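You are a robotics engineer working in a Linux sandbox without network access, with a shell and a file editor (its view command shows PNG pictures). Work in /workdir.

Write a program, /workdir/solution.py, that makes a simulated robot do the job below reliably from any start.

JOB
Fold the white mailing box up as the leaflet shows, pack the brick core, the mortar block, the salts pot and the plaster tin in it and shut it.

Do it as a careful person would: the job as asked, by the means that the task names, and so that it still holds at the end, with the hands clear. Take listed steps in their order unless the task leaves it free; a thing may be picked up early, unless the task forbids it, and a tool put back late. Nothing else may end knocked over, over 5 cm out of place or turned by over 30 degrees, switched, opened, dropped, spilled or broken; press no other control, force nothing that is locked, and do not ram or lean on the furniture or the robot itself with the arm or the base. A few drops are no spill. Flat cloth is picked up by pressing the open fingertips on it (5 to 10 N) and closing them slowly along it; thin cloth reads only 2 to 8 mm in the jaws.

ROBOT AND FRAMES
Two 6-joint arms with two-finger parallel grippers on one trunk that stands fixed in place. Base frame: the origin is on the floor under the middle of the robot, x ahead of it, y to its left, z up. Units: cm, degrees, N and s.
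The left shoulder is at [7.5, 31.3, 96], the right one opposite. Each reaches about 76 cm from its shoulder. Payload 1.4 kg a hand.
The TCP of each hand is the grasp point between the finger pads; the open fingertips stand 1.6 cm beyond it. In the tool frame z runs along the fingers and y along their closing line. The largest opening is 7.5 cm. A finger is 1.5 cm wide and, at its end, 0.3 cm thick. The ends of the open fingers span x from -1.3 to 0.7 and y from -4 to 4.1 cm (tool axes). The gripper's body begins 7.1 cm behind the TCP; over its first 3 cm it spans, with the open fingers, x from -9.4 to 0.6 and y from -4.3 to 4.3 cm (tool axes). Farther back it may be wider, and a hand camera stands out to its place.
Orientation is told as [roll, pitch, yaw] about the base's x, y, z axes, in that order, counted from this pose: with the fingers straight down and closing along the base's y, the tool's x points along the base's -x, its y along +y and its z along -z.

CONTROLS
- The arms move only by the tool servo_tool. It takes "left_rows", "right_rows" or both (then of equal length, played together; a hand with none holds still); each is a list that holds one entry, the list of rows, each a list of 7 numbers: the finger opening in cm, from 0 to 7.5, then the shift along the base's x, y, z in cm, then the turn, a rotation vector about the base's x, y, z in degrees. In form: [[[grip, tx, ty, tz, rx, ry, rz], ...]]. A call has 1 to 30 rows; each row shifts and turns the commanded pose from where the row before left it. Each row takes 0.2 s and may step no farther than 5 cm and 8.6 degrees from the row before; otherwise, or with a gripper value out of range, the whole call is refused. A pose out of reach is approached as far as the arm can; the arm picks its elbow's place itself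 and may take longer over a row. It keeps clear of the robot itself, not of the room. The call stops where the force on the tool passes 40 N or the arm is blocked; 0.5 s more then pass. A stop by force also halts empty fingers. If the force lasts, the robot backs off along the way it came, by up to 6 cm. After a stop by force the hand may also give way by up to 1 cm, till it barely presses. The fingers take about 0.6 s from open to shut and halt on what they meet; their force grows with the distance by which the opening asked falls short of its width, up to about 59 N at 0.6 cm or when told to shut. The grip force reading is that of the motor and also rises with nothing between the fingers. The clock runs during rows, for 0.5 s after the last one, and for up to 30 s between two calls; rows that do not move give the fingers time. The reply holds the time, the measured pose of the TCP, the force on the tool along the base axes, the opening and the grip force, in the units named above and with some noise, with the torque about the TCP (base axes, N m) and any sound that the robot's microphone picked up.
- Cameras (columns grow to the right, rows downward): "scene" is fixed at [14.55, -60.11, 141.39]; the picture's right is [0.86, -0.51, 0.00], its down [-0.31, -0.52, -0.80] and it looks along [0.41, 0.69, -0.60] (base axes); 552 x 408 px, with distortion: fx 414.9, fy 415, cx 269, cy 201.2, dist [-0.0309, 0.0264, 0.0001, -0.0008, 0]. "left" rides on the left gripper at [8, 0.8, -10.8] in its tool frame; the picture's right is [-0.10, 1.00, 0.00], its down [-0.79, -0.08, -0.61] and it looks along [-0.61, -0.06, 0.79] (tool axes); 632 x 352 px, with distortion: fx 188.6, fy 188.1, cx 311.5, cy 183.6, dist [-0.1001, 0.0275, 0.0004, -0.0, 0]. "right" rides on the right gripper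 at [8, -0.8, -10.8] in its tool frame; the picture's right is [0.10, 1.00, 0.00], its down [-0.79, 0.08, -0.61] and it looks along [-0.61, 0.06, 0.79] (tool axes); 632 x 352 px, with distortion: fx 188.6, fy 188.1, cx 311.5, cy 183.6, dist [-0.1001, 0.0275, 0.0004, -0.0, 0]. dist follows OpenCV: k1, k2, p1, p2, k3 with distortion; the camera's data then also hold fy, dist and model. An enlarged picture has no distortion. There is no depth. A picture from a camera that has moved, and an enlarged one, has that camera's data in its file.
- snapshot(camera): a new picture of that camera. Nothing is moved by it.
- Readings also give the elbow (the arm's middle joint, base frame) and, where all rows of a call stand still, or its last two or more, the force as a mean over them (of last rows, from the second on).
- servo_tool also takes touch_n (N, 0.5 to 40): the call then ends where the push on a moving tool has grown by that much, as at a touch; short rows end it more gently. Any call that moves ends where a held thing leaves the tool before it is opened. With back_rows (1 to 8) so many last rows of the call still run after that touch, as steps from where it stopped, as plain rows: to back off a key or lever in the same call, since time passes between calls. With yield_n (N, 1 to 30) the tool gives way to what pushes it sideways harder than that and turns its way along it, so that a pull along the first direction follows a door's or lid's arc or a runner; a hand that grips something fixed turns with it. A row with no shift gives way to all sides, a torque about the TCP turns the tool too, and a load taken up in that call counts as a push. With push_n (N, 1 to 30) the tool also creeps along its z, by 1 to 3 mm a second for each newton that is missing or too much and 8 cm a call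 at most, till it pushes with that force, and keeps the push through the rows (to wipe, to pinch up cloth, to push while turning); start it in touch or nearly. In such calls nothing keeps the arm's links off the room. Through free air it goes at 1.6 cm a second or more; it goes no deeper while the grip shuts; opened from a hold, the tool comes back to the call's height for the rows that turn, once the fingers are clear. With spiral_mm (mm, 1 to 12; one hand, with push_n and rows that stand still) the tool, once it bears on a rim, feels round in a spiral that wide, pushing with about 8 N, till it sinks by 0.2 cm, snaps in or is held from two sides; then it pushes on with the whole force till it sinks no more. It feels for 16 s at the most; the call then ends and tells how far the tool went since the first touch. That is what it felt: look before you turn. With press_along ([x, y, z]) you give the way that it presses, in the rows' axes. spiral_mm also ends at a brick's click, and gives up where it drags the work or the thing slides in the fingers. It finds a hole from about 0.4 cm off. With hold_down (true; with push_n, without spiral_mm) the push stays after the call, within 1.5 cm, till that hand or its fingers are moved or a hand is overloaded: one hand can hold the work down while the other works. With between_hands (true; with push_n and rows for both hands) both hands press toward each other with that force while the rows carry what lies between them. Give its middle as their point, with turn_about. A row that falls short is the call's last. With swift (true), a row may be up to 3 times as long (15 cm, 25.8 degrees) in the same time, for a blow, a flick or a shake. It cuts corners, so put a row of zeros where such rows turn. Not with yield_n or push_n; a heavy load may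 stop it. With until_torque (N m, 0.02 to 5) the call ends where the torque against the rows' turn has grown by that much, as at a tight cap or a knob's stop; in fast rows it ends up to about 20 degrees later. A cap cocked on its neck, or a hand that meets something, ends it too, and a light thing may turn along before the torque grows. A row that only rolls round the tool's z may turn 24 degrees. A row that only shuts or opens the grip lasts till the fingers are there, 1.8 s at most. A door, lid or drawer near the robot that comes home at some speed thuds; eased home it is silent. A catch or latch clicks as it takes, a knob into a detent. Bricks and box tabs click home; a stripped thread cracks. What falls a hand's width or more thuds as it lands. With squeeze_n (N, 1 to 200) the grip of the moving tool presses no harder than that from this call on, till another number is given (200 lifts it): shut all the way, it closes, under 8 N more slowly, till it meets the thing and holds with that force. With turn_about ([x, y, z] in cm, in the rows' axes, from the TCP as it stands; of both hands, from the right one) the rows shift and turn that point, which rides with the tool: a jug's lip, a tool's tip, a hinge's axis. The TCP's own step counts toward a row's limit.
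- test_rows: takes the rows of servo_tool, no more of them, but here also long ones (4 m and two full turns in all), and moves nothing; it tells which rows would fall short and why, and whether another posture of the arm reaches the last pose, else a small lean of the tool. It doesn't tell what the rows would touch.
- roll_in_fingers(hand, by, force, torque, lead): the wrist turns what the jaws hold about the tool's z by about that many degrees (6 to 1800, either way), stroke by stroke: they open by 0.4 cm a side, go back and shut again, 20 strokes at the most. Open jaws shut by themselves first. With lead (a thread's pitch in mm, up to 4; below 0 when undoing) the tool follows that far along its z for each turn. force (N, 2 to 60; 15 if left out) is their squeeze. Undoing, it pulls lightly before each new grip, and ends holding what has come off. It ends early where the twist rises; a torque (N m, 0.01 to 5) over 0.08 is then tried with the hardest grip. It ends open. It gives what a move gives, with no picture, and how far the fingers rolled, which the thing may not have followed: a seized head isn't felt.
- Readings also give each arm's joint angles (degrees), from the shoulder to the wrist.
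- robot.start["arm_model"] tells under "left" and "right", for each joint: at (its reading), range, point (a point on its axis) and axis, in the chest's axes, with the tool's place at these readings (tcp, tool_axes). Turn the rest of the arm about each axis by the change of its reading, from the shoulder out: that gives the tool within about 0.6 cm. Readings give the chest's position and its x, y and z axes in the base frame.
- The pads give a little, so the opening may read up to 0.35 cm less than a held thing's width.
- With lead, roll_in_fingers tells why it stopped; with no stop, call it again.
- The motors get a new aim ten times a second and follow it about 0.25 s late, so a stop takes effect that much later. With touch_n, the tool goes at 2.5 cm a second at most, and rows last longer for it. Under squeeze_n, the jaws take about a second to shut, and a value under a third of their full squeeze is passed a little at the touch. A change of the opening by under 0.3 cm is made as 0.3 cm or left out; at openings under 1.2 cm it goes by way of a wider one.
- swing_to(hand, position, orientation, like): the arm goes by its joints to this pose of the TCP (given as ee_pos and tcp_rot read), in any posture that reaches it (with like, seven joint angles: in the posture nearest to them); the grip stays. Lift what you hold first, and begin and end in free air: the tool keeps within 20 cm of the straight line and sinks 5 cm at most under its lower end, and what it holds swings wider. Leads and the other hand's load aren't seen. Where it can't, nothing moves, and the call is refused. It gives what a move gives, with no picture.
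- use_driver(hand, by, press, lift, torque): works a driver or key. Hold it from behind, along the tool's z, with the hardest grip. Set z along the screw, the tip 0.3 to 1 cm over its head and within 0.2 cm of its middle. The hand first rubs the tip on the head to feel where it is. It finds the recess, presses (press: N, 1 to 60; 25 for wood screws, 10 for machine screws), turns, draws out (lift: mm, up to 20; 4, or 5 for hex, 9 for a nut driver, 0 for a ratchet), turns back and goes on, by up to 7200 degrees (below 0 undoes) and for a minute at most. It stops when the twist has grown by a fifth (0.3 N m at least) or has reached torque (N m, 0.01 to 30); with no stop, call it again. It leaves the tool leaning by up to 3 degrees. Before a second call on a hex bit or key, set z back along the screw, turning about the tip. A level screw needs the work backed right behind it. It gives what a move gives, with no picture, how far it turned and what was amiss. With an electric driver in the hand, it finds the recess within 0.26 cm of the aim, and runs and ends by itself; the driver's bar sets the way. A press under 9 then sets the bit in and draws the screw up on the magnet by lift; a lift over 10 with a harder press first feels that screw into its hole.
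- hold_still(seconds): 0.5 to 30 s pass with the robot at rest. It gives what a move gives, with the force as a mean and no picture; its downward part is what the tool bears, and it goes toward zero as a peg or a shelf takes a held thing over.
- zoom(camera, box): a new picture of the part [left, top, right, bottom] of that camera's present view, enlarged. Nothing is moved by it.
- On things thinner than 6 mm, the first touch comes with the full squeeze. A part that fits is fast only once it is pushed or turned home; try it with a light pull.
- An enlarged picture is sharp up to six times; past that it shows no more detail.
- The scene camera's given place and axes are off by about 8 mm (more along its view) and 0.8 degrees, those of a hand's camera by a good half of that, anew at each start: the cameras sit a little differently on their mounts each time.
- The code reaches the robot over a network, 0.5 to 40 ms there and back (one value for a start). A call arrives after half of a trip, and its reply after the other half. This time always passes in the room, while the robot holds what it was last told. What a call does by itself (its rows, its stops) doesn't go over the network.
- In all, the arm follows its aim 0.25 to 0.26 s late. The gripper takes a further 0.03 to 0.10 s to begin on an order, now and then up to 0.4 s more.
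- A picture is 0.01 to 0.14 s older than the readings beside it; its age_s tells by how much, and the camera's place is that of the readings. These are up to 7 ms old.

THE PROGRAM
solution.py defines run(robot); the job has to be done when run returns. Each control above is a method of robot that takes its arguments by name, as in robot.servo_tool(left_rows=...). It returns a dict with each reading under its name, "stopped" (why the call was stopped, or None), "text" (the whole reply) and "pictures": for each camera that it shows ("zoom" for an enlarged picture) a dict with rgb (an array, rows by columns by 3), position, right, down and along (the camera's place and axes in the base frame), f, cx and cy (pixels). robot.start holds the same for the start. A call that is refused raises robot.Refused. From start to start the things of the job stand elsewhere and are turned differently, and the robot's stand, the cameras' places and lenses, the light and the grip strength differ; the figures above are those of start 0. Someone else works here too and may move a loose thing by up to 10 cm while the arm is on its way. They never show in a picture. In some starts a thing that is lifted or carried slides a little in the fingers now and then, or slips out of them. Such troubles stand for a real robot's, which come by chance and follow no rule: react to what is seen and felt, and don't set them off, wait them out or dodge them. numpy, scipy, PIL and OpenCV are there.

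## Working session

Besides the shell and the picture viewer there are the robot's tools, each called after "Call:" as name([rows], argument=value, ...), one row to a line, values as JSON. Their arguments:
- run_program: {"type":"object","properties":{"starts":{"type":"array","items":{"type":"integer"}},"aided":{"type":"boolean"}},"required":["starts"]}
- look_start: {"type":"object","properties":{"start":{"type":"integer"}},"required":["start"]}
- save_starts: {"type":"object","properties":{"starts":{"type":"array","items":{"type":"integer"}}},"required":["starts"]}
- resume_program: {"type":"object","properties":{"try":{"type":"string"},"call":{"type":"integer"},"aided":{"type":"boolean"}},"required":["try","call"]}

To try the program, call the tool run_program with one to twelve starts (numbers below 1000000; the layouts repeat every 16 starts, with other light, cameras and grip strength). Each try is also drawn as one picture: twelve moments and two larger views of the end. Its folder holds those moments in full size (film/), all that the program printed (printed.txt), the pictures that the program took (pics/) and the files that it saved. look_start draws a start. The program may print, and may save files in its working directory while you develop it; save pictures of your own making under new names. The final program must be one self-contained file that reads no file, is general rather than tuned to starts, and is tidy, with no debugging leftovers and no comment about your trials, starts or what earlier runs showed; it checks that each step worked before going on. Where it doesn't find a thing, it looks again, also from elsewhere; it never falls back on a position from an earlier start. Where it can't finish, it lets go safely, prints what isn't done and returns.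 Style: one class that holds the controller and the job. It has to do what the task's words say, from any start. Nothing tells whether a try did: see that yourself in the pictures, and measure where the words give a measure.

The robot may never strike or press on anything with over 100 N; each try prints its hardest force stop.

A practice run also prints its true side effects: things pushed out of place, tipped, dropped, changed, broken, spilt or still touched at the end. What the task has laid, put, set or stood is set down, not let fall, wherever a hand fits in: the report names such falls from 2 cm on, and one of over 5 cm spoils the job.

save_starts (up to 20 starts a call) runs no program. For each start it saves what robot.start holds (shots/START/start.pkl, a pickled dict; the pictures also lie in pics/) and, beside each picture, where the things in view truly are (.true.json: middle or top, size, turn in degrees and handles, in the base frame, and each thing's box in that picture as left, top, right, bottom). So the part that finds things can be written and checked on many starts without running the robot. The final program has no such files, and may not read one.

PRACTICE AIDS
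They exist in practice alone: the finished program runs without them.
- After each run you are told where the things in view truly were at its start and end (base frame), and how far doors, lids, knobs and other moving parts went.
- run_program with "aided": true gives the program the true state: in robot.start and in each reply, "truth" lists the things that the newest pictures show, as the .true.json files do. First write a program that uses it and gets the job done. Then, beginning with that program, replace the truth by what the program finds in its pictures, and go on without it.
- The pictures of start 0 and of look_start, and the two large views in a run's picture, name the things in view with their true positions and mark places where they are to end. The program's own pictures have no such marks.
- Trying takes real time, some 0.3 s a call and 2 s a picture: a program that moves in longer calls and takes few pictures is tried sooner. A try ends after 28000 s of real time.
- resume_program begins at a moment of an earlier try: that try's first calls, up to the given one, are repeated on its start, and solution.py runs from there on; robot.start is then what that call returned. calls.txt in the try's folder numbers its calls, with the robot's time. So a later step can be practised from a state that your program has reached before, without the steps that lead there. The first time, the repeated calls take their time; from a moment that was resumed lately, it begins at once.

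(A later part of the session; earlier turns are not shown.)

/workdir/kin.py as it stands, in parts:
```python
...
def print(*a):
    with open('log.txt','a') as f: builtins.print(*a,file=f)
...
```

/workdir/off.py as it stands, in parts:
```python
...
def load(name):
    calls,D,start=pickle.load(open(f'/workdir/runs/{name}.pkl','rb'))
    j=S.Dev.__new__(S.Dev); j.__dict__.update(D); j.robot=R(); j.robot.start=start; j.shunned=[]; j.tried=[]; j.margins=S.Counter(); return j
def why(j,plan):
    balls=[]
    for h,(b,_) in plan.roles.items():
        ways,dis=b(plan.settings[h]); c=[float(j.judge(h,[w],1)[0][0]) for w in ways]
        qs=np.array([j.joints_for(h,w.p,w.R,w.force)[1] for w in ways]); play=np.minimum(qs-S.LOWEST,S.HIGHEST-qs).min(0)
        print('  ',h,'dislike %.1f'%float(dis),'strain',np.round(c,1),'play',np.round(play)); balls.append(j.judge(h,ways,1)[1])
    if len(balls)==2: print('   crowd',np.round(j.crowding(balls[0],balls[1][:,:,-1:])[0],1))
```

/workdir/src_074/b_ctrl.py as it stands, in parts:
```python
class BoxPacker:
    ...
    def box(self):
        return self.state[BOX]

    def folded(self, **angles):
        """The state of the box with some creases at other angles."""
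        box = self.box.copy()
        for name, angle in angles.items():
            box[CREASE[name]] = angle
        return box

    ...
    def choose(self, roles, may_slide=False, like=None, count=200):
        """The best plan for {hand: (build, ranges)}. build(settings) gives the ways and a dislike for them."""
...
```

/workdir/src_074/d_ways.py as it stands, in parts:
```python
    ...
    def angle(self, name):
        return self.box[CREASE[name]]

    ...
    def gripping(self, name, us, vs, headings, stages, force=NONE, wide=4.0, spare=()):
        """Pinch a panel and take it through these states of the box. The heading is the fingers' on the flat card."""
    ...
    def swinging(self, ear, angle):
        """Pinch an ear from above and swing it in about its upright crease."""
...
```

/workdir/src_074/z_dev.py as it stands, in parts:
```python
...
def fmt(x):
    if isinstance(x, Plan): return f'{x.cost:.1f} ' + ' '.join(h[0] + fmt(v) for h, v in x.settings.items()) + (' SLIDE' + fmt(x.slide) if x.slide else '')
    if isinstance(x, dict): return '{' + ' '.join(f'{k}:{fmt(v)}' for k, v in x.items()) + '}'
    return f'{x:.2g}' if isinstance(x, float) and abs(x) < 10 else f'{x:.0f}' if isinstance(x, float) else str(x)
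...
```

```bash
cd /workdir; tail -c +29001 src/e_job.py; cat src/z_dev.py; cat off.py
```

```text
# ================= development harness =================
import os, pickle, time, traceback, sys
np.set_printoptions(precision=2, suppress=True, linewidth=220)
import types
_m = types.ModuleType('solmod'); sys.modules['solmod'] = _m; _m.Way = Way; Way.__module__ = 'solmod'
LIVE = 'runs' in os.getcwd()
def LOG(*a):
    if LIVE:
        with open('log.txt', 'a') as f: print(*a, file=f)
    else: print(*a, flush=True)
def DUMP(name, x):
    if LIVE:
        with open(name, 'ab') as f: pickle.dump(x, f)
def START(): return int(os.getcwd().split('start')[-1].split('_')[0]) if LIVE else int(os.environ.get('START', 0))
PART = {'front wall': 'front', 'wall top': 'top', 'inner wall': 'inner', 'back wall': 'back', 'lid': 'lid', 'lid flap': 'flap'}
for _w, _t in (('right', '+'), ('left', '-')):
    PART.update({_w + ' side': 'side' + _t, _w + ' front ear': 'front ear' + _t, _w + ' back ear': 'back ear' + _t, _w + ' lid wing': 'wing' + _t})
SHORT = {n: n.replace('front ear', 'fe').replace('back ear', 'be').replace('side', 's').replace('wing', 'w') for n in NAMES}
class Proxy:
    def __init__(s, r, calls=0):
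        s.r = r; s.start = r.start; s.Refused = r.Refused; s.calls = calls; s.moves = 0; s.truth = {}; s.age = {}; s.absorb(r.start)
    def absorb(s, rep):
        T = rep.get('truth') or []
        if isinstance(T, dict): T = T['things']
        T = {t['name'].replace('white mailing box ', ''): t for t in T}
        s.age.update({k: s.moves for k in T}); s.truth.update(T)
    def __getattr__(s, n):
        def f(**k):
            s.calls += 1; s.moves += n not in ('snapshot', 'zoom'); rep = getattr(s.r, n)(**k); s.absorb(rep)
            for l in rep.get('text', '').split('\n'):
                if any(w in l.lower() for w in ('sound', 'heard', 'click', 'thud', 'out of reach')): LOG(f'   ## c{s.calls}', l[-100:])
            if rep.get('stopped'): LOG(f'   ## c{s.calls} stopped', rep['stopped'])
            return rep
        return f
    def angles(s): return {PART[k]: t['now'] for k, t in s.truth.items() if k in PART and s.age.get(k) == s.moves}
    def text(s, full=False):
        b = s.truth.get('white mailing box')
        if not b: return ''
        now = {SHORT[PART[k]]: round(t['now']) for k, t in sorted(s.truth.items()) if k in PART}; now['at'] = '%.1f,%.1f,%.0f/%s' % (*b['centre'][:2], b['yaw'], b['tilt'])
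        old = s.__dict__.setdefault('shown', {k: 0 for k in SHORT.values()})
        new = {k: v for k, v in now.items() if full and v or (v != old.get(k) if k == 'at' else abs(v - old.get(k, 0)) > 1)}; old.update(new)
        return ' '.join(f'{k}={v}' for k, v in new.items())
def fmt(x):
    if isinstance(x, Plan): return f'{x.cost:.1f} ' + ' '.join(h[0] + fmt(v) for h, v in x.settings.items()) + (' SLIDE' + fmt(x.slide) if x.slide else '')
    if isinstance(x, dict): return '{' + ' '.join(f'{k}:{fmt(v)}' for k, v in x.items()) + '}'
    return f'{x:.2g}' if isinstance(x, float) and abs(x) < 10 else f'{x:.0f}' if isinstance(x, float) else str(x)
class Done(Exception): pass
class Dev(BoxPacker):
    count = 0
    def note(s, *a):
        if a[0] == 'try': return
        if a[0] == 'seen':
            b, main = a[1:]
            T = s.robot.angles(); box = b.state[BOX]
            names = [n for n, m in zip(NAMES, main) if m and n != 'base'] if not main.all() else []
            wrong = [n for n in T if abs(T[n] - box[CREASE[n]]) > (6 if n not in ('top', 'inner') else 15)]
            t = s.robot.truth.get('white mailing box')
            pose = ''
            if t and s.robot.age['white mailing box'] == s.robot.moves and abs((box[5] - t['yaw'] + 180) % 360 - 180) > 3: pose = f' YAW OFF {box[5]:.0f}/{t["yaw"]:.0f}'
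            LOG(f' c{s.robot.calls} seen {b.hits[main].sum()}-{b.misses[main].sum()} all {b.hits.sum()}-{b.misses.sum()}', *(f'{SHORT[n]}={box[CREASE[n]]:.0f}' for n in names[:3]),
                *(f'WRONG {SHORT[n]}={box[CREASE[n]]:.0f}/{T[n]:.0f}' for n in wrong), pose)
            return
        if a[0] == 'sample':
            t = s.robot.truth.get(a[1])
            a = a[:4] + (f"{a[4]['x']:.1f},{a[4]['y']:.1f},{a[4]['heading']:.0f}",) + ((f"true {t['centre'][0]:.1f},{t['centre'][1]:.1f},{t['yaw']:.0f}",) if t else ())
        LOG(f' c{s.robot.calls}', *map(fmt, a))
    def follow(s, paths, **k):
        super().follow(paths, **k)
        for h in paths:
            if s.now[h].step >= 2 and not s.now[h].force.any() and length(s.miss(h)) < 0.7:
                t = s.robot.text()
                if t: LOG(f"   . c{s.robot.calls} {h[0]} |", t)
                continue
            LOG(f"   . c{s.robot.calls} {h[0]} z{(lambda p, R: p[2] + TIP * R[2, 2] - TABLE)(*s.true_pose(h)):.1f}", *np.round(turn(UP, -s.box[5]) @ s.miss(h), 1), 'F', *np.round(turn(UP, -s.box[5]) @ s.felt(h), 1), *(['g', s.reading[h + '_finger_gap']] if s.now[h].gap or s.held[h] else []), '|', s.robot.text())
    def send(s, aims, **k):
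        try: return super().send(aims, **k)
        finally: s.record()
    def record(s):
        box = s.box.copy()
        for k, t in s.robot.truth.items():
            if k in PART: box[CREASE[PART[k]]] = t['now']
        rec = dict(call=s.robot.calls, box=box, truth=dict(s.robot.truth), hands={})
        for h in HANDS:
            q = s.read_joints(h); F = s.felt(h)
            rec['hands'][h] = (*s.true_pose(h, q - LINK_GIVE * joint_load(h, q, F)), s.reading[h + '_finger_gap'], F, s.now[h].p, s.now[h].R, s.now[h].gap)
        DUMP('rec.pkl', rec)
    def develop(s, p):
        s.__dict__.setdefault('raw', []).append(dict(p, rgb=cv2.imencode('.png', p['rgb'])[1]))
        return super().develop(p)
    def event(s, kind, before, **more):
        DUMP('looks.pkl', dict(kind=kind, call=s.robot.calls, pictures=s.__dict__.pop('raw', []), before=before, state=s.state.copy(), spread=s.spread.copy(), mount=s.camera_mount,
             truth=dict(s.robot.truth), angles=s.robot.angles(), packed=dict(s.packed), places=dict(s.places), leaflet=s.leaflet, nearest=s.nearest, hues={c: np.median(h, 0) for c, h in s.table_hues.items() if h}, clicks=s.clicks, **more))
    def interpret(s, pictures, guesses):
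        s.guesses = guesses
        return super().interpret(pictures, guesses)
    def adopt(s, belief):
        before = s.state.copy(), s.spread.copy()
        super().adopt(belief)
        g = s.__dict__.pop('guesses', None)
        if amiss(belief, CARD, 0.6): LOG(f' c{s.robot.calls} POOR FIT {belief.hits.sum()}-{belief.misses.sum()}')
        s.event('look' if g is None else 'check', before, expected=g and g[0], guesses=g, belief=belief[:])
    def find_sample(s, picture, name, *a):
        found = super().find_sample(picture, name, *a)
        if 'raw' in s.__dict__: s.event('things', (s.state.copy(), s.spread.copy()))
        return found
    def mark(s, text):
        LOG(f'== {s.count} {text} call {s.robot.calls} t={s.reading["clock"]:.0f} cpu={time.process_time():.0f}')
    def survey(s):
        if not s.count:
            s.mark('survey'); super().survey(); s.count = 1
    def attempt(s, step, name):
        s.old_truth = s.robot.truth
        if LIVE: pickle.dump((s.robot.calls, {k: v for k, v in s.__dict__.items() if k not in ('robot', 'load', 'raw')}, dict(s.robot.start)), open(f'state{s.count}.pkl', 'wb'))
        if s.count >= CONFIG.get('until', 999) or step == CONFIG.get('before') or s.tries[step, name] >= CONFIG.get('tries', 99): raise Done
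        s.mark(f'{step} {name}' + (f' AGAIN{s.tries[step, name] + 1}' if s.tries[step, name] else ''))
        s.count += 1
        if 'exp' in CONFIG and step == CONFIG['at']:
            G = dict(globals()); exec(open('/workdir/' + CONFIG['exp']).read(), G); G['experiment'](s); raise Done
        super().attempt(step, name)
def run(robot):
    src = CONFIG.get('resume', {}); src = src.get(START()) if isinstance(src, dict) else src
    if src and robot.start.get('clock', 1) > 0.01:
        calls, D, start = pickle.load(open(f'/workdir/runs/{src}.pkl', 'rb'))
        job = Dev.__new__(Dev); job.__dict__.update(D); job.robot = Proxy(robot, calls); job.robot.truth = {**job.old_truth, **job.robot.truth}; job.robot.start = start; job.load = None
    else: job = Dev(Proxy(robot))
    try: job.do_job()
    except Done: LOG('STOPPED BY HARNESS')
    except Exception: LOG(traceback.format_exc()[-700:])
    job.mark('end'); LOG('LEFT', len(job.steps_left()), job.robot.text(True))
"""offline helpers: load a pickled job state"""
import os; os.environ['OMP_NUM_THREADS']=os.environ['OPENBLAS_NUM_THREADS']='1'
import sys,pickle,importlib.util,numpy as np
sp=importlib.util.spec_from_file_location('sol','/workdir/solution.py'); S=importlib.util.module_from_spec(sp); sys.modules['sol']=S; sp.loader.exec_module(S)
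class R: calls=0
def load(name):
    calls,D,start=pickle.load(open(f'/workdir/runs/{name}.pkl','rb'))
    j=S.Dev.__new__(S.Dev); j.__dict__.update(D); j.robot=R(); j.robot.start=start; j.shunned=[]; j.tried=[]; j.margins=S.Counter(); return j
def why(j,plan):
    balls=[]
    for h,(b,_) in plan.roles.items():
        ways,dis=b(plan.settings[h]); c=[float(j.judge(h,[w],1)[0][0]) for w in ways]
        qs=np.array([j.joints_for(h,w.p,w.R,w.force)[1] for w in ways]); play=np.minimum(qs-S.LOWEST,S.HIGHEST-qs).min(0)
        print('  ',h,'dislike %.1f'%float(dis),'strain',np.round(c,1),'play',np.round(play)); balls.append(j.judge(h,ways,1)[1])
    if len(balls)==2: print('   crowd',np.round(j.crowding(balls[0],balls[1][:,:,-1:])[0],1))
```

```bash
cd /workdir; grep -v "^   \." runs/074_start115/log.txt | cut -c1-220 | head -90; ls runs/074_start115 | head -50
```

```text
== 0 survey call 0 t=0 cpu=0
 c3 card 311 26
 c4 leaflet 82
 c31 sample brick core scene 0.93 58.3,38.8,41 true 59.4,38.1,-84
 c31 sample mortar block scene 0.42 75.4,15.9,39 true 35.7,22.5,105
 c31 sample salts pot scene 0.8 38.0,-24.2,-50 true 38.7,-24.9,-95
 c31 sample plaster tin scene 0.77 61.2,-41.1,-13 true 62.0,-42.4,-1
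 c33 sample mortar block left 0.96 34.4,23.0,15 true 35.7,22.5,105
== 1 raise_side side- call 33 t=66 cpu=4
 c33 plan 5.9 l{place:1.9 slant:-17 flip:0.84} r{u:2.1 v:-3.5 heading:117 lean:-37 effort:0.8}
 c33 else 4.0 l{place:-0.029 slant:-16 flip:0.36} r{u:3 v:-3.3 heading:129 lean:-33 effort:0.84} SLIDE{x:-3.4 y:-3.7 turn:0}
 c33 plan 0.4 l{u:-3 v:4.4 heading:60 lean:-1.3}
 c52 seen 428-25 all 428-25 
 c52 then 3.6 l{place:-2.3 slant:-8.9 flip:0.39} r{u:4.5 v:-3.5 heading:127 lean:-33 effort:0.86}
 c76 seen 53-0 all 449-28 s-=12 fe-=-0 be-=-0 
== 2 raise_side side- AGAIN2 call 76 t=146 cpu=24
 c76 plan 6.7 l{place:-4 slant:-13 flip:0.32} r{u:1 v:-3.5 heading:131 lean:-37 effort:0.94}
 c76 else 7.3 l{place:-2.6 slant:0.95 flip:0.36} r{u:4.6 v:-3.1 heading:-44 lean:15 effort:0.85} SLIDE{x:-1 y:-2.1 turn:0}
 c99 seen 51-30 all 371-63 s-=61 fe-=-0 be-=1 
 c99 plan 2.2 l{place:-4.4 slant:11 spin:186 lean:6.3 follow:-20} r{u:2 v:-3.5 heading:135 lean:-23 effort:0.93}
 c132 seen 92-12 all 546-25 s-=91 fe-=-24 be-=-23 
== 3 raise_side side+ call 132 t=244 cpu=50
 c132 plan 4.6 r{place:-2.7 slant:-25 flip:-0.093} l{u:-2.8 v:2.7 heading:57 lean:17 effort:0.96}
 c132 else 6.4 r{place:-2.6 slant:-27 flip:-0.89} l{u:-2.2 v:2.5 heading:60 lean:11 effort:0.9} SLIDE{x:-1.1 y:-0.84 turn:-2.9}
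 c156 seen 122-6 all 441-32 s+=7 fe+=-1 be+=0 
== 4 raise_side side+ AGAIN2 call 156 t=293 cpu=59
 c156 plan 6.9 r{place:-4.5 slant:-19 flip:-1} l{u:-3.5 v:3.4 heading:58 lean:9.7 effort:1}
 c156 else 10.8 r{place:-3.6 slant:-17 flip:-0.35} l{u:-5.5 v:-2.2 heading:45 lean:21 effort:0.85} SLIDE{x:-0.68 y:2.1 turn:-14}
 c179 seen 137-0 all 447-32 s+=27 fe+=-0 be+=1 
 c179 plan 2.6 r{place:-5 slant:-18 spin:94 lean:-2.3 follow:-20} l{u:-3.6 v:-0.85 heading:37 lean:-3 effort:0.98}
 c222 seen 155-28 all 588-59 s+=97 fe+=-38 be+=-40 
== 5 fold_ear front ear+ call 222 t=403 cpu=81
 c222 plan 0.5 r{u:13 v:-11 heading:183 flip:0.79} l{u:-4.5 v:20 heading:-40 lean:-7.5 effort:1}
 c247 seen 24-0 all 580-16 fe+=77 
== 6 fold_ear front ear+ AGAIN2 call 247 t=458 cpu=89
 c247 plan 4.2 r{about x:24 about y:-22 heading:115 follow:0.5} l{u:-1.1 v:17 heading:-89 lean:-27 effort:0.97}
 c272 seen 18-0 all 565-45 fe+=88 
== 7 fold_ear back ear+ call 272 t=505 cpu=97
 c272 plan 13.7 r{about x:30 about y:-23 heading:-53 follow:0.57} l{u:-5.5 v:19 heading:-85 lean:-18 effort:0.94}
 c272 else 13.4 r{about x:35 about y:-9.7 heading:-35 follow:0.36} l{u:-5.6 v:-14 heading:-125 lean:-10 effort:0.98} SLIDE{x:-0.33 y:3.3 turn:-15}
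 c314 seen 13-17 all 486-41 be+=73 
 c319 seen 38-16 all 559-48 be+=79 
== 8 fold_ear front ear- call 319 t=601 cpu=134
 c319 plan 1.3 r{u:-13 v:-11 heading:0.28 flip:-0.64} l{u:-5.9 v:18 heading:-69 lean:-19 effort:1}
 c346 seen 15-3 all 467-39 fe-=86 
== 9 fold_ear back ear- call 346 t=657 cpu=142
 c346 plan 0.4 l{u:-13 v:11 heading:10 flip:-0.037} r{u:3.3 v:-13 heading:89 lean:-30 effort:1}
 c375 seen 12-0 all 594-24 be-=87 
 c380 seen 20-1 all 521-35 be-=87 
== 10 square_side side+ call 380 t=723 cpu=149
 c380 plan 0.8 r{place:-5 slant:-1.3 spin:76 lean:18 follow:-8.1} l{u:0.6 v:1.9 heading:-106 lean:-16 effort:0.99}
 c398 seen 92-15 all 438-21 s+=69 fe+=89 be+=79 
== 11 square_side side+ AGAIN2 call 398 t=749 cpu=152
 c398 plan 1.0 r{place:3.2 slant:-27 spin:59 lean:30 follow:13} l{u:-3.1 v:0.5 heading:-40 lean:-13 effort:0.98}
 c416 seen 85-3 all 617-12 s+=69 fe+=89 be+=77 
== 12 square_side side+ AGAIN3 call 416 t=770 cpu=155
 c416 plan 1.2 r{place:-1.9 slant:-12 spin:6.9 lean:14 follow:-11} l{u:-3.1 v:-1.2 heading:-71 lean:-21 effort:1}
 c436 seen 98-5 all 527-21 s+=70 fe+=89 be+=78 
== 13 square_side side+ AGAIN4 call 436 t=792 cpu=158
 c436 plan 0.9 r{place:-2.5 slant:-17 spin:88 lean:28 follow:38} l{u:-2.4 v:4.3 heading:-118 lean:-25 effort:0.99}
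 c456 seen 91-5 all 475-11 s+=70 fe+=88 be+=76 
== 14 square_side side+ AGAIN5 call 456 t=818 cpu=160
 c456 plan 1.4 r{place:-3.2 slant:-12 spin:48 lean:35 follow:24} l{u:-2.8 v:-0.84 heading:-77 lean:-20 effort:0.96}
 c475 seen 108-17 all 568-28 s+=72 fe+=89 be+=76 
== 15 raise_front front call 475 t=841 cpu=164
 c475 plan 0.7 r{u:12 v:-4 heading:185 flip:0.044}
 c500 seen 6-0 all 401-38 front=29 top=-0 inner=0 
 c504 seen 0-0 all 349-11 front=29 top=-0 inner=0 
 c509 seen 13-0 all 428-42 front=27 top=-0 inner=0 
 c514 seen 2-0 all 453-20 front=29 top=-0 inner=0 
 c514 plan 2.9 r{place:1.7 slant:6.3 spin:6.1 lean:3.2 follow:-17} l{u:1.7 v:4 heading:-28 lean:-3 effort:0.92}
 c550 seen 0-0 all 466-22 front=52 top=2 inner=1 
 c555 seen 12-0 all 570-25 front=51 top=2 inner=1 
 c560 seen 36-0 all 628-38 front=52 top=2 inner=1 
== 16 roll_front inner call 560 t=980 cpu=179
 c560 plan 3.6 r{place:2.8 slant:8.2 flip:-1 lean:14} l{u:-1.9 v:3.8 heading:-115 lean:-36 effort:0.96}
 c593 setback the card didn't move as it should
 c597 seen 0-0 all 362-39 inner=1 WRONG front=52/43 WRONG top=2/28 WRONG fe+=89/70 
 c602 seen 3-0 all 439-42 inner=3 WRONG front=55/43 WRONG top=4/28 WRONG fe+=88/70 
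 c607 seen 33-0 all 557-41 inner=15 WRONG fe+=88/70 
== 17 roll_front inner AGAIN2 call 607 t=1050 cpu=190
 c607 plan 3.7 r{place:2.9 slant:11 flip:-0.97 lean:21} l{u:0.5 v:5 heading:-113 lean:-34 effort:1}
 c638 setback the card didn't move as it should
 c642 seen 0-0 all 426-38 inner=15 WRONG front=46/52 WRONG top=14/45 
 c647 seen 0-0 all 468-42 inner=15 WRONG front=46/52 WRONG top=14/45 
 c652 seen 27-6 all 510-63 inner=22 WRONG top=22/45 WRONG inner=22/3 
== 18 roll_front inner AGAIN3 call 652 t=1115 cpu=199
 c652 plan 3.8 r{place:-1.3 slant:7.8 flip:-0.68 lean:32} l{u:-1.3 v:3.7 heading:-110 lean:-37 effort:0.93}
 c683 setback the card didn't move as it should
 c687 seen 12-1 all 445-29 inner=21 WRONG top=26/47 WRONG inner=21/4 
calls.txt
film
film.png
log.txt
looks.pkl
pics
printed.txt
rec.pkl
solution.py
state1.pkl
state10.pkl
state11.pkl
state12.pkl
state13.pkl
state14.pkl
state15.pkl
state16.pkl
state17.pkl
state18.pkl
state19.pkl
state2.pkl
state20.pkl
state21.pkl
state22.pkl
state23.pkl
state3.pkl
state4.pkl
state5.pkl
state6.pkl
state7.pkl
state8.pkl
state9.pkl
```

```bash
cd /workdir; cat _a.py | head -40
```

```text
from off import *
import glob,re,time
for run in sys.argv[1:]:
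    for m in re.finditer(r'== (\d+) fold_ear (\w+ ear.) call',open(f'runs/{run}/log.txt').read()):
        j=load(f'{run}/state{m[1]}'); ear=m[2]; hold=lambda: j.pressing((-6,6),(-17,24),11)
        t0=time.time()
        a=min((j.choose({h:j.swinging(ear,148),S.OTHER[h]:hold()}) for h in S.HANDS),key=lambda p:p.cost)
        b=j.best_plan([j.swinging(ear,148)],hold(),True) if a.cost>3 else a
        print(run[9:],m[1],ear,'%.0f'%j.angle(ear),np.round(j.box[S.POSE]),'pinch %.1f'%(a.cost),S.fmt(b),'%.0fs'%(time.time()-t0),flush=True)
```

```bash
cd /workdir; cat > _a.py <<'E'
from off import *
import time
j=load('074_start115/state7'); ear='back ear+'
print(j.box[S.POSE], j.nearest, j.places, j.leaflet[1])
p0=j.box[S.POSE].copy()
for yaw in (-35,-15,5,25):
  for x in (42,39):
    row=[]
    for y in (-22,-14,-7,0,8,16):
        j.box[S.POSE]=x,y,yaw
        c=[j.choose({h:j.swinging(ear,149)},count=60).cost for h in S.HANDS]
        row.append('%s%5.1f'%('lr'[int(np.argmin(c))],min(c)))
    print(yaw,x,*row,flush=True)
E
time python3 _a.py
```

```text
[ 45.87   1.27 -34.19] 45.53424429248491 {'brick core': array([58.27, 38.82, 75.45]), 'salts pot': array([ 38.02, -24.22,  75.5 ]), 'plaster tin': array([ 61.2 , -41.14,  75.3 ]), 'mortar block': array([34.39, 23.02, 75.4 ])} [75.27  5.92 74.  ]
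-35 42 r 96.9 r121.7 l103.5 l 68.6 l 43.7 l 52.4
-35 39 r 96.4 r118.3 l 83.1 l 51.1 l 34.5 l 46.8
-15 42 r 90.7 r109.7 l 77.5 l 51.3 l 34.4 l 27.2
-15 39 r 93.3 l 92.8 l 58.9 l 36.7 l 17.2 l 23.6
5 42 r 47.9 r 72.0 l 49.6 l 31.0 l  0.8 l  2.5
5 39 r 50.0 l 59.7 l 35.8 l  0.6 l  0.7 l  2.0
25 42 r 22.8 r 37.9 l  9.4 l  0.4 l  0.2 l  0.7
25 39 r 23.4 l 27.2 l  3.1 l  0.5 l  0.5 l  1.4
real	0m34.194s
user	0m32.197s
sys	0m1.494s
```

View /workdir/runs/074_start115/film.png

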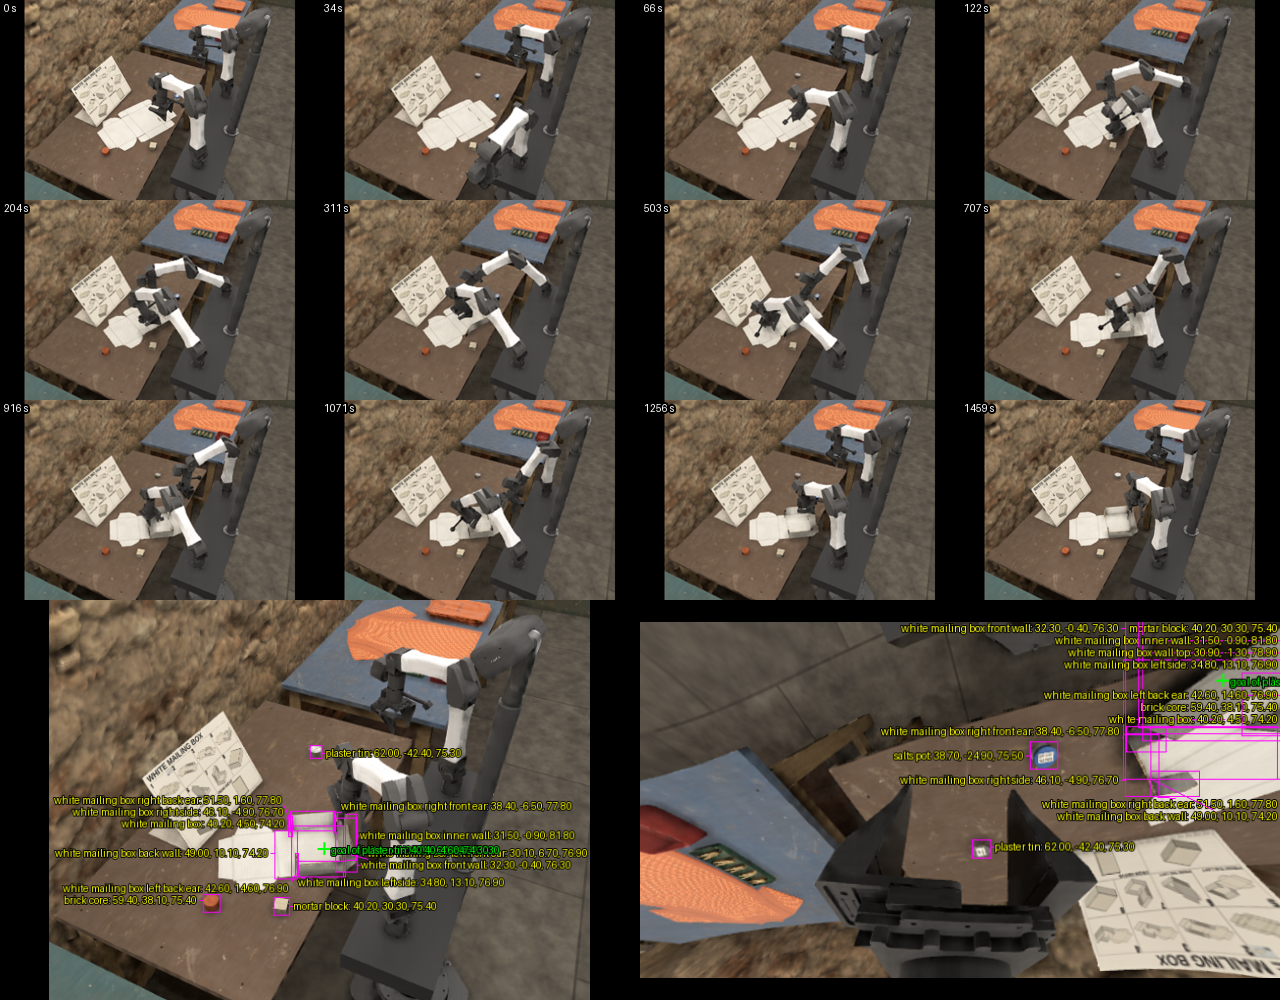

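```bash
cd /workdir; cat > _a.py <<'E'
from off import *
import time
j=load('074_start115/state7'); ear='back ear+'
p0=j.box[S.POSE].copy(); print(j.angle(ear))
def part(a0,a1):
    def stages():
        return [j.folded(**{ear:t,'side+':89}) for t in np.linspace(a0,a1,6)]
    s=t=1
    return j.gripping(ear,(13.4,13.4),(10.9,11.6),(145,215),stages,wide=5.0,spare=('side+',))
for pose in (p0,(45.5,8,-35),(45.5,8,-15),(42,8,-15),(45.5,0,-5)):
    j.box[S.POSE]=pose
    for a in ((-40,20),(-40,70),(20,90),(30,149),(60,149),(100,149)):
        c=[j.choose({h:part(*a)},count=60) for h in S.HANDS]
        print(pose,a,*[S.fmt(x) for x in c],flush=True)
j.box[S.POSE]=p0
for h in S.HANDS:
    why(j,j.choose({h:j.swinging(ear,149)},count=60))
E
time python3 _a.py
```

```text
-41.06456241252907
[ 45.87   1.27 -34.19] (-40, 20) 78.8 l{u:13 v:11 heading:181 flip:-1} 30.8 r{u:13 v:11 heading:145 flip:0.15}
[ 45.87   1.27 -34.19] (-40, 70) 78.9 l{u:13 v:11 heading:181 flip:-0.2} 74.7 r{u:13 v:12 heading:164 flip:0.47}
[ 45.87   1.27 -34.19] (20, 90) 61.5 l{u:13 v:11 heading:215 flip:-1} 74.0 r{u:13 v:12 heading:180 flip:-0.33}
[ 45.87   1.27 -34.19] (30, 149) 39.9 l{u:13 v:12 heading:215 flip:-0.9} 74.0 r{u:13 v:11 heading:181 flip:-0.53}
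[ 45.87   1.27 -34.19] (60, 149) 0.7 l{u:13 v:12 heading:215 flip:-0.44} 74.0 r{u:13 v:11 heading:181 flip:-1}
[ 45.87   1.27 -34.19] (100, 149) 0.7 l{u:13 v:12 heading:215 flip:-0.47} 1.1 r{u:13 v:12 heading:215 flip:-0.49}
(45.5, 8, -35) (-40, 20) 56.6 l{u:13 v:11 heading:181 flip:-0.62} 46.5 r{u:13 v:11 heading:145 flip:0.14}
(45.5, 8, -35) (-40, 70) 56.6 l{u:13 v:11 heading:181 flip:-0.61} 104.3 r{u:13 v:11 heading:158 flip:0.029}
(45.5, 8, -35) (20, 90) 53.5 l{u:13 v:11 heading:199 flip:-0.075} 104.8 r{u:13 v:11 heading:181 flip:-0.63}
(45.5, 8, -35) (30, 149) 37.4 l{u:13 v:11 heading:215 flip:-0.72} 104.6 r{u:13 v:11 heading:165 flip:0.77}
(45.5, 8, -35) (60, 149) 1.6 l{u:13 v:12 heading:203 flip:-0.43} 104.7 r{u:13 v:11 heading:181 flip:-0.89}
(45.5, 8, -35) (100, 149) 1.6 l{u:13 v:12 heading:203 flip:-0.17} 46.0 r{u:13 v:11 heading:215 flip:-0.7}
(45.5, 8, -15) (-40, 20) 43.7 l{u:13 v:11 heading:182 flip:-0.98} 73.3 r{u:13 v:11 heading:145 flip:0.73}
(45.5, 8, -15) (-40, 70) 43.4 l{u:13 v:11 heading:181 flip:-0.28} 127.7 r{u:13 v:11 heading:181 flip:-0.012}
(45.5, 8, -15) (20, 90) 2.2 l{u:13 v:12 heading:212 flip:-0.75} 127.5 r{u:13 v:11 heading:180 flip:-0.46}
(45.5, 8, -15) (30, 149) 2.1 l{u:13 v:12 heading:206 flip:-0.54} 127.5 r{u:13 v:11 heading:181 flip:-0.51}
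(45.5, 8, -15) (60, 149) 2.1 l{u:13 v:12 heading:206 flip:-0.28} 124.6 r{u:13 v:11 heading:195 flip:-0.24}
(45.5, 8, -15) (100, 149) 2.1 l{u:13 v:12 heading:206 flip:-0.2} 35.6 r{u:13 v:12 heading:215 flip:-0.42}
(42, 8, -15) (-40, 20) 28.4 l{u:13 v:11 heading:181 flip:-0.5} 52.6 r{u:13 v:11 heading:145 flip:0.71}
(42, 8, -15) (-40, 70) 28.3 l{u:13 v:12 heading:180 flip:-1} 101.9 r{u:13 v:11 heading:165 flip:0.13}
(42, 8, -15) (20, 90) 2.2 l{u:13 v:12 heading:194 flip:-0.97} 100.7 r{u:13 v:11 heading:181 flip:-0.13}
(42, 8, -15) (30, 149) 2.2 l{u:13 v:12 heading:193 flip:-0.3} 100.5 r{u:13 v:11 heading:181 flip:-0.42}
(42, 8, -15) (60, 149) 2.2 l{u:13 v:11 heading:193 flip:-0.13} 99.9 r{u:13 v:11 heading:186 flip:-0.3}
(42, 8, -15) (100, 149) 2.2 l{u:13 v:12 heading:192 flip:-0.31} 23.6 r{u:13 v:12 heading:215 flip:-0.037}
(45.5, 0, -5) (-40, 20) 50.4 l{u:13 v:11 heading:181 flip:-0.21} 54.9 r{u:13 v:11 heading:145 flip:0.2}
(45.5, 0, -5) (-40, 70) 50.5 l{u:13 v:11 heading:181 flip:-0.083} 86.1 r{u:13 v:11 heading:165 flip:0.68}
(45.5, 0, -5) (20, 90) 1.3 l{u:13 v:12 heading:202 flip:-0.3} 84.4 r{u:13 v:11 heading:165 flip:0.2}
(45.5, 0, -5) (30, 149) 42.7 l{u:13 v:11 heading:208 flip:-0.046} 84.2 r{u:13 v:12 heading:180 flip:-0.84}
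(45.5, 0, -5) (60, 149) 42.7 l{u:13 v:11 heading:208 flip:-0.5} 53.3 r{u:13 v:12 heading:215 flip:-0.81}
(45.5, 0, -5) (100, 149) 42.1 l{u:13 v:11 heading:194 flip:0.12} 1.4 r{u:13 v:12 heading:207 flip:-0.41}
   left dislike 0.0 strain [90.3 77.6 77.6 62.  65.6 69.9 74.2 77.3 78.5 77.5 74.6 77.6 78.4 78.4 78.4 90.5] play [119.  34. -45. -35.  86. -17.]
   right dislike 0.0 strain [113.6 109.1 109.1 100.4 101.1  93.5  80.   64.4  50.8  41.6 113.9  42.   53.8  53.8  53.8  65.2] play [113.  34. -52. -29.  76. -52.]
real	0m15.988s
user	0m15.229s
sys	0m0.756s
```

```bash
cd /workdir; awk '/^== 5 /,/^== 8 /' runs/074_start115/log.txt | cut -c1-170
```

```text
== 5 fold_ear front ear+ call 222 t=403 cpu=81
 c222 plan 0.5 r{u:13 v:-11 heading:183 flip:0.79} l{u:-4.5 v:20 heading:-40 lean:-7.5 effort:1}
   . c225 l z0.2 -0.2 -0.3 0.1 F 0.2 0.3 -7.2 g 6.08 | 
   . c226 l z0.1 -0.1 -0.3 0.2 F 0.1 0.2 -12.2 g 6.08 | 
   . c231 r z3.6 -0.1 0.0 -0.1 F 0.1 -0.1 0.1 g 5.0 | 
   . c232 r z3.5 0.0 0.1 -0.1 F -0.3 -0.2 0.5 | 
   . c233 r z3.2 -0.0 0.1 -0.1 F -0.6 -0.4 1.1 g 0.2 | s+=89
   . c234 r z3.3 0.1 0.1 -0.1 F -0.1 -0.1 -0.2 g 0.2 | back=-2 fe+=-12
   . c235 r z3.3 0.3 0.3 -0.1 F -0.2 -0.1 -1.4 g 0.2 | lid=2 fe+=15 at=47.8,0.0,-30/1
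   . c236 r z3.4 0.2 0.3 -0.0 F -0.3 -0.3 -0.4 g 0.2 | fe+=42
   . c237 r z3.4 0.3 0.2 -0.0 F -0.4 -0.2 -0.1 g 0.2 | fe+=68 at=47.8,0.0,-30/0
   . c238 r z3.4 0.2 0.1 -0.0 F -0.3 -0.6 0.7 g 0.2 | fe+=95
   . c239 r z3.5 0.1 -0.1 0.0 F 0.0 0.7 -1.0 g 0.2 | back=0 lid=0 fe+=119
   . c240 r z3.9 -2.7 -1.4 0.5 F 3.8 2.8 -1.1 g 0.28 | back=2 fe+=126 s+=86 at=46.6,0.8,-36/2
   . c242 r z3.8 -1.3 -0.3 0.4 F 1.8 0.4 -1.8 g 0.2 | fe+=83 s+=84 at=47.0,0.8,-35/1
   . c243 r z10.5 1.0 0.9 0.6 F -1.5 -1.3 0.0 g 2.52 | back=0 fe+=76 at=47.0,0.8,-35/0
 c247 seen 24-0 all 580-16 fe+=77 
== 6 fold_ear front ear+ AGAIN2 call 247 t=458 cpu=89
 c247 plan 4.2 r{about x:24 about y:-22 heading:115 follow:0.5} l{u:-1.1 v:17 heading:-89 lean:-27 effort:0.97}
   . c250 l z0.4 -0.5 0.0 0.1 F 0.7 -0.2 -7.4 g 6.08 | 
   . c251 l z0.2 -0.4 0.1 0.2 F 0.3 -0.3 -11.3 g 6.08 | 
   . c257 r z2.1 -0.2 0.5 0.3 F 0.3 1.0 -0.4 | fe+=83
   . c258 r z2.3 -0.1 0.6 0.3 F -0.1 0.1 0.4 | fe+=92
   . c259 r z1.8 -0.1 -0.1 -0.2 F 0.2 0.5 -0.4 | 
   . c260 r z2.1 0.1 0.1 0.1 F 0.1 0.5 0.2 | fe+=104
   . c261 r z2.1 0.1 -0.0 0.1 F 0.4 1.3 -1.0 | fe+=110
   . c262 r z1.8 0.0 -0.3 -0.2 F -0.1 0.1 0.5 | fe+=114
   . c263 r z2.2 0.4 0.3 0.2 F 0.2 0.8 0.1 | fe+=130
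   . c264 r z1.9 -0.0 -0.1 -0.0 F 0.6 1.2 -1.1 | fe+=132
   . c265 r z1.8 -0.0 -0.1 -0.1 F 0.6 0.8 -0.3 | fe+=139
   . c266 r z1.8 -0.0 -0.1 -0.1 F 0.6 0.5 0.1 | fe+=146
   . c268 r | fe+=88
 c272 seen 18-0 all 565-45 fe+=88 
== 7 fold_ear back ear+ call 272 t=505 cpu=97
 c272 plan 13.7 r{about x:30 about y:-23 heading:-53 follow:0.57} l{u:-5.5 v:19 heading:-85 lean:-18 effort:0.94}
 c272 else 13.4 r{about x:35 about y:-9.7 heading:-35 follow:0.36} l{u:-5.6 v:-14 heading:-125 lean:-10 effort:0.98} SLIDE{x:-0.33 y:3.3 turn:-15}
   . c275 l z0.3 -0.3 -0.1 0.1 F 0.6 -0.1 -7.0 g 6.08 | 
   . c276 l z0.2 -0.2 -0.1 0.2 F 0.3 -0.1 -11.2 g 6.08 | 
   . c286 r z1.0 -0.9 0.5 0.1 F -0.5 -0.8 0.8 | be+=-31
   . c287 r z0.9 -0.9 0.2 -0.1 F -0.7 -0.1 -0.0 | be+=-10
   . c288 r z0.9 -0.7 0.2 -0.0 F -0.1 -0.4 0.6 | be+=-13
   . c289 r z0.8 0.2 -0.3 -0.3 F -0.7 -0.5 0.4 | be+=-6 s+=91
   . c290 r z1.2 1.3 -0.1 -0.1 F -1.8 0.6 -0.8 | be+=11
   . c291 r z1.4 1.2 -0.3 0.1 F -3.6 -0.8 0.6 | at=46.9,0.8,-35/0
   . c292 r z1.5 0.8 -0.3 0.2 F -4.1 0.2 0.1 | be+=15 at=46.7,0.9,-35/0
   . c293 r z1.6 1.5 -0.2 0.3 F -4.8 0.7 -2.1 | be+=24 at=46.1,1.2,-37/0
   . c294 r z1.5 1.3 -0.1 0.3 F -5.8 0.5 -2.8 | at=45.9,1.2,-37/0
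   . c295 r z1.4 1.0 -0.3 0.3 F -6.3 0.4 -3.2 | be+=26 at=45.6,1.5,-38/0
   . c296 r z1.5 0.2 -0.1 0.1 F -5.0 1.0 -4.2 | be+=40 at=43.7,2.6,-43/0
   . c297 r z1.8 -0.2 0.7 0.1 F -3.6 -1.5 -2.9 | be+=54 at=42.8,3.1,-45/0
   . c298 r z1.8 -0.2 0.7 0.2 F -2.9 -2.5 -2.8 | 
   . c299 r z1.7 -0.1 0.7 0.2 F -2.3 -3.4 -3.0 | 
   . c300 r z2.1 -0.4 1.2 0.5 F -1.3 -5.5 -1.8 | be+=70 at=42.1,3.3,-47/0
   . c301 r z2.0 -0.2 1.1 0.5 F -0.9 -6.5 -2.7 | 
   . c302 r z1.9 -0.2 1.1 0.5 F -0.5 -7.3 -3.6 | at=42.0,3.3,-47/0
   . c303 r z2.3 0.3 1.3 0.9 F -0.3 -6.5 -4.0 | be+=96 s+=81 at=41.5,3.3,-49/0
   . c304 r z2.3 0.4 1.3 1.0 F -0.6 -6.3 -5.0 | be+=98 s+=79
   . c305 r z2.2 0.4 1.3 1.0 F -0.7 -6.3 -5.2 | 
   . c306 r z2.1 1.0 1.2 0.8 F -1.0 -4.8 -5.4 | be+=127 s+=56 at=41.1,3.4,-50/0
   . c307 r z1.5 0.9 0.4 0.3 F -1.4 -3.5 -6.3 | be+=129 s+=47 at=40.5,3.7,-52/0
   . c308 r z0.3 0.2 -1.2 -0.9 F -1.8 -2.7 -5.7 | s+=28 at=39.3,4.4,-56/0
   . c310 r | be+=76 s+=49 at=39.2,4.5,-57/0
 c314 seen 13-17 all 486-41 be+=73 
 c319 seen 38-16 all 559-48 be+=79 
== 8 fold_ear front ear- call 319 t=601 cpu=134
```

```bash
cd /workdir; for r in runs/074_start*; do echo $r; awk '/^== .*fold_ear/{printf "%s %s %s %s:", $4,$5,$6,""; p=1; next} /^==/{p=0} p&&/ (plan|else|then) /{printf " %s %s %s", $2,$3,($4 ~ /about/ ? "POKE":"")} p&&/SLIDE/{match($0,/SLIDE.*/); printf " %s", substr($0,RSTART)} p&&/seen/{print " ->",$6,$7,$8}' $r/log.txt | cut -c1-170; done 2>&1 | head -90
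```

```text
runs/074_start111
front ear+ call : plan 9.7 POKE else 1.0  SLIDE{x:-3.3 y:-0.31 turn:-25} plan 0.2  ->   
 then 0.4  -> fe+=85  
back ear+ call : plan 0.2  -> be+=88  
front ear- call : plan 16.7 POKE else 1.8  SLIDE{x:9 y:-0.0047 turn:26} plan 0.2  ->   
 then 0.2  -> fe-=89  
back ear- call : plan 0.6  -> be-=87  
runs/074_start112
front ear+ call : plan 8.8 POKE else 0.7  SLIDE{x:-0.19 y:-0.21 turn:-24} plan 0.0  ->   
 then 0.2  -> fe+=85  
 -> fe+=85  
back ear+ call : plan 0.1  -> be+=83  
front ear- call : plan 11.5 POKE else 0.9  SLIDE{x:2.5 y:-5.3 turn:23} plan 0.1  ->   
 then 0.2  -> fe-=90  
 -> fe-=87  
 -> fe-=88  
back ear- call : plan 8.3  else 0.7  SLIDE{x:4.6 y:5 turn:-3.8} plan 0.1  ->   
 then 0.4  -> be-=89  
runs/074_start113
front ear+ call : plan 14.2 POKE else 1.6  SLIDE{x:-5.5 y:-6.2 turn:-25} plan 0.3  ->   
 then 0.6  -> fe+=77  
front ear+ AGAIN2 : plan 0.1  -> fe+=89  
back ear+ call : plan 0.3  -> be+=90  
front ear- call : plan 11.2  else 0.6  SLIDE{x:2.9 y:-0.78 turn:22} plan 0.1  ->   
 then 0.2  -> fe-=90  
back ear- call : plan 4.1  -> be-=87  
runs/074_start114
front ear+ call : plan 10.6 POKE else 1.3  SLIDE{x:-4.2 y:-3.3 turn:-28} plan 0.2  ->   
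 then 0.4  -> fe+=79  
back ear+ call : plan 0.5  -> be+=86  
 -> be+=85  
front ear- call : plan 30.6 POKE else 0.9  SLIDE{x:8 y:-2.5 turn:15} plan 1.4  ->   
 then 0.2  -> fe-=89  
back ear- call : plan 9.7  else 1.2  SLIDE{x:4.9 y:-6 turn:0.5} plan 0.1  ->   
 then 0.4  -> be-=88  
runs/074_start115
front ear+ call : plan 0.5  -> fe+=77  
front ear+ AGAIN2 : plan 4.2 POKE -> fe+=88  
back ear+ call : plan 13.7 POKE else 13.4 POKE SLIDE{x:-0.33 y:3.3 turn:-15} -> be+=73  
 -> be+=79  
front ear- call : plan 1.3  -> fe-=86  
back ear- call : plan 0.4  -> be-=87  
 -> be-=87  
runs/074_start117
front ear+ call : plan 13.1 POKE else 2.4  SLIDE{x:-0.76 y:-3.9 turn:-51} plan 0.1  ->   
 then 0.2  -> fe+=90  
back ear+ call : plan 15.8 POKE else 0.9  SLIDE{x:0.05 y:7.8 turn:22} plan 0.1  ->   
 then 0.2  -> be+=88  
front ear- call : plan 1.3  -> fe-=89  
 -> fe-=89  
back ear- call : plan 0.5  -> be-=88  
runs/074_start118
front ear+ call : plan 15.1 POKE else 1.9  SLIDE{x:-2.6 y:1.1 turn:-41} plan 0.0  ->   
 then 0.4  -> fe+=89  
back ear+ call : plan 9.2 POKE else 0.3  SLIDE{x:0.36 y:3.5 turn:13} plan 0.0  ->   
 then 0.1  -> be+=87  
front ear- call : plan 6.5 POKE else 0.5  SLIDE{x:-0.05 y:-1.8 turn:20} plan 0.0  ->   
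 then 0.1  -> fe-=89  
back ear- call : plan 1.2  -> be-=87  
runs/074_start121
front ear+ call : plan 4.0  -> fe+=88 WRONG be-=-33/-40
back ear+ call : plan 1.2  -> be+=76  
back ear+ AGAIN2 : plan 1.8  -> be+=88  
front ear- call : plan 1.0  -> fe-=88  
 -> fe-=89  
back ear- call : plan 11.8 POKE else 1.8  SLIDE{x:6.8 y:1.7 turn:-19} plan 0.4  ->   
 then 0.4  -> be-=88  
runs/074_start122
front ear+ call : plan 0.1  -> fe+=88  
back ear+ call : plan 9.4  else 1.0  SLIDE{x:5.2 y:4.9 turn:14} plan 0.0  ->   
 then 0.4  -> be+=87  
front ear- call : plan 10.6 POKE else 2.7  SLIDE{x:2.7 y:3.9 turn:29} plan 0.1  ->   
 then 0.9  -> fe-=89  
back ear- call : plan 14.8 POKE else 1.9  SLIDE{x:-8.6 y:-4.6 turn:-24} plan 0.2  ->   
 then 0.6  -> be-=85  
runs/074_start124
front ear+ call : plan 11.7 POKE else 1.5  SLIDE{x:-2.8 y:7 turn:-34} plan 0.1  ->   
 then 0.4  -> fe+=90  
back ear+ call : plan 0.1  -> be+=86  
front ear- call : plan 7.7 POKE else 0.5  SLIDE{x:4.3 y:-1.4 turn:15} plan 0.1  ->   
 then 0.1  -> fe-=90  
 -> fe-=89  
back ear- call : plan 0.8  -> be-=87  
runs/074_start125
front ear+ call : plan 0.5  -> fe+=89 WRONG fe+=89/76
 -> fe+=77  
 -> fe+=77  
front ear+ AGAIN2 : plan 3.2  -> fe+=88  
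 -> fe+=87  
back ear+ call : plan 6.6 POKE else 1.0  SLIDE{x:1.7 y:-3.6 turn:19} plan 0.6  ->   
```

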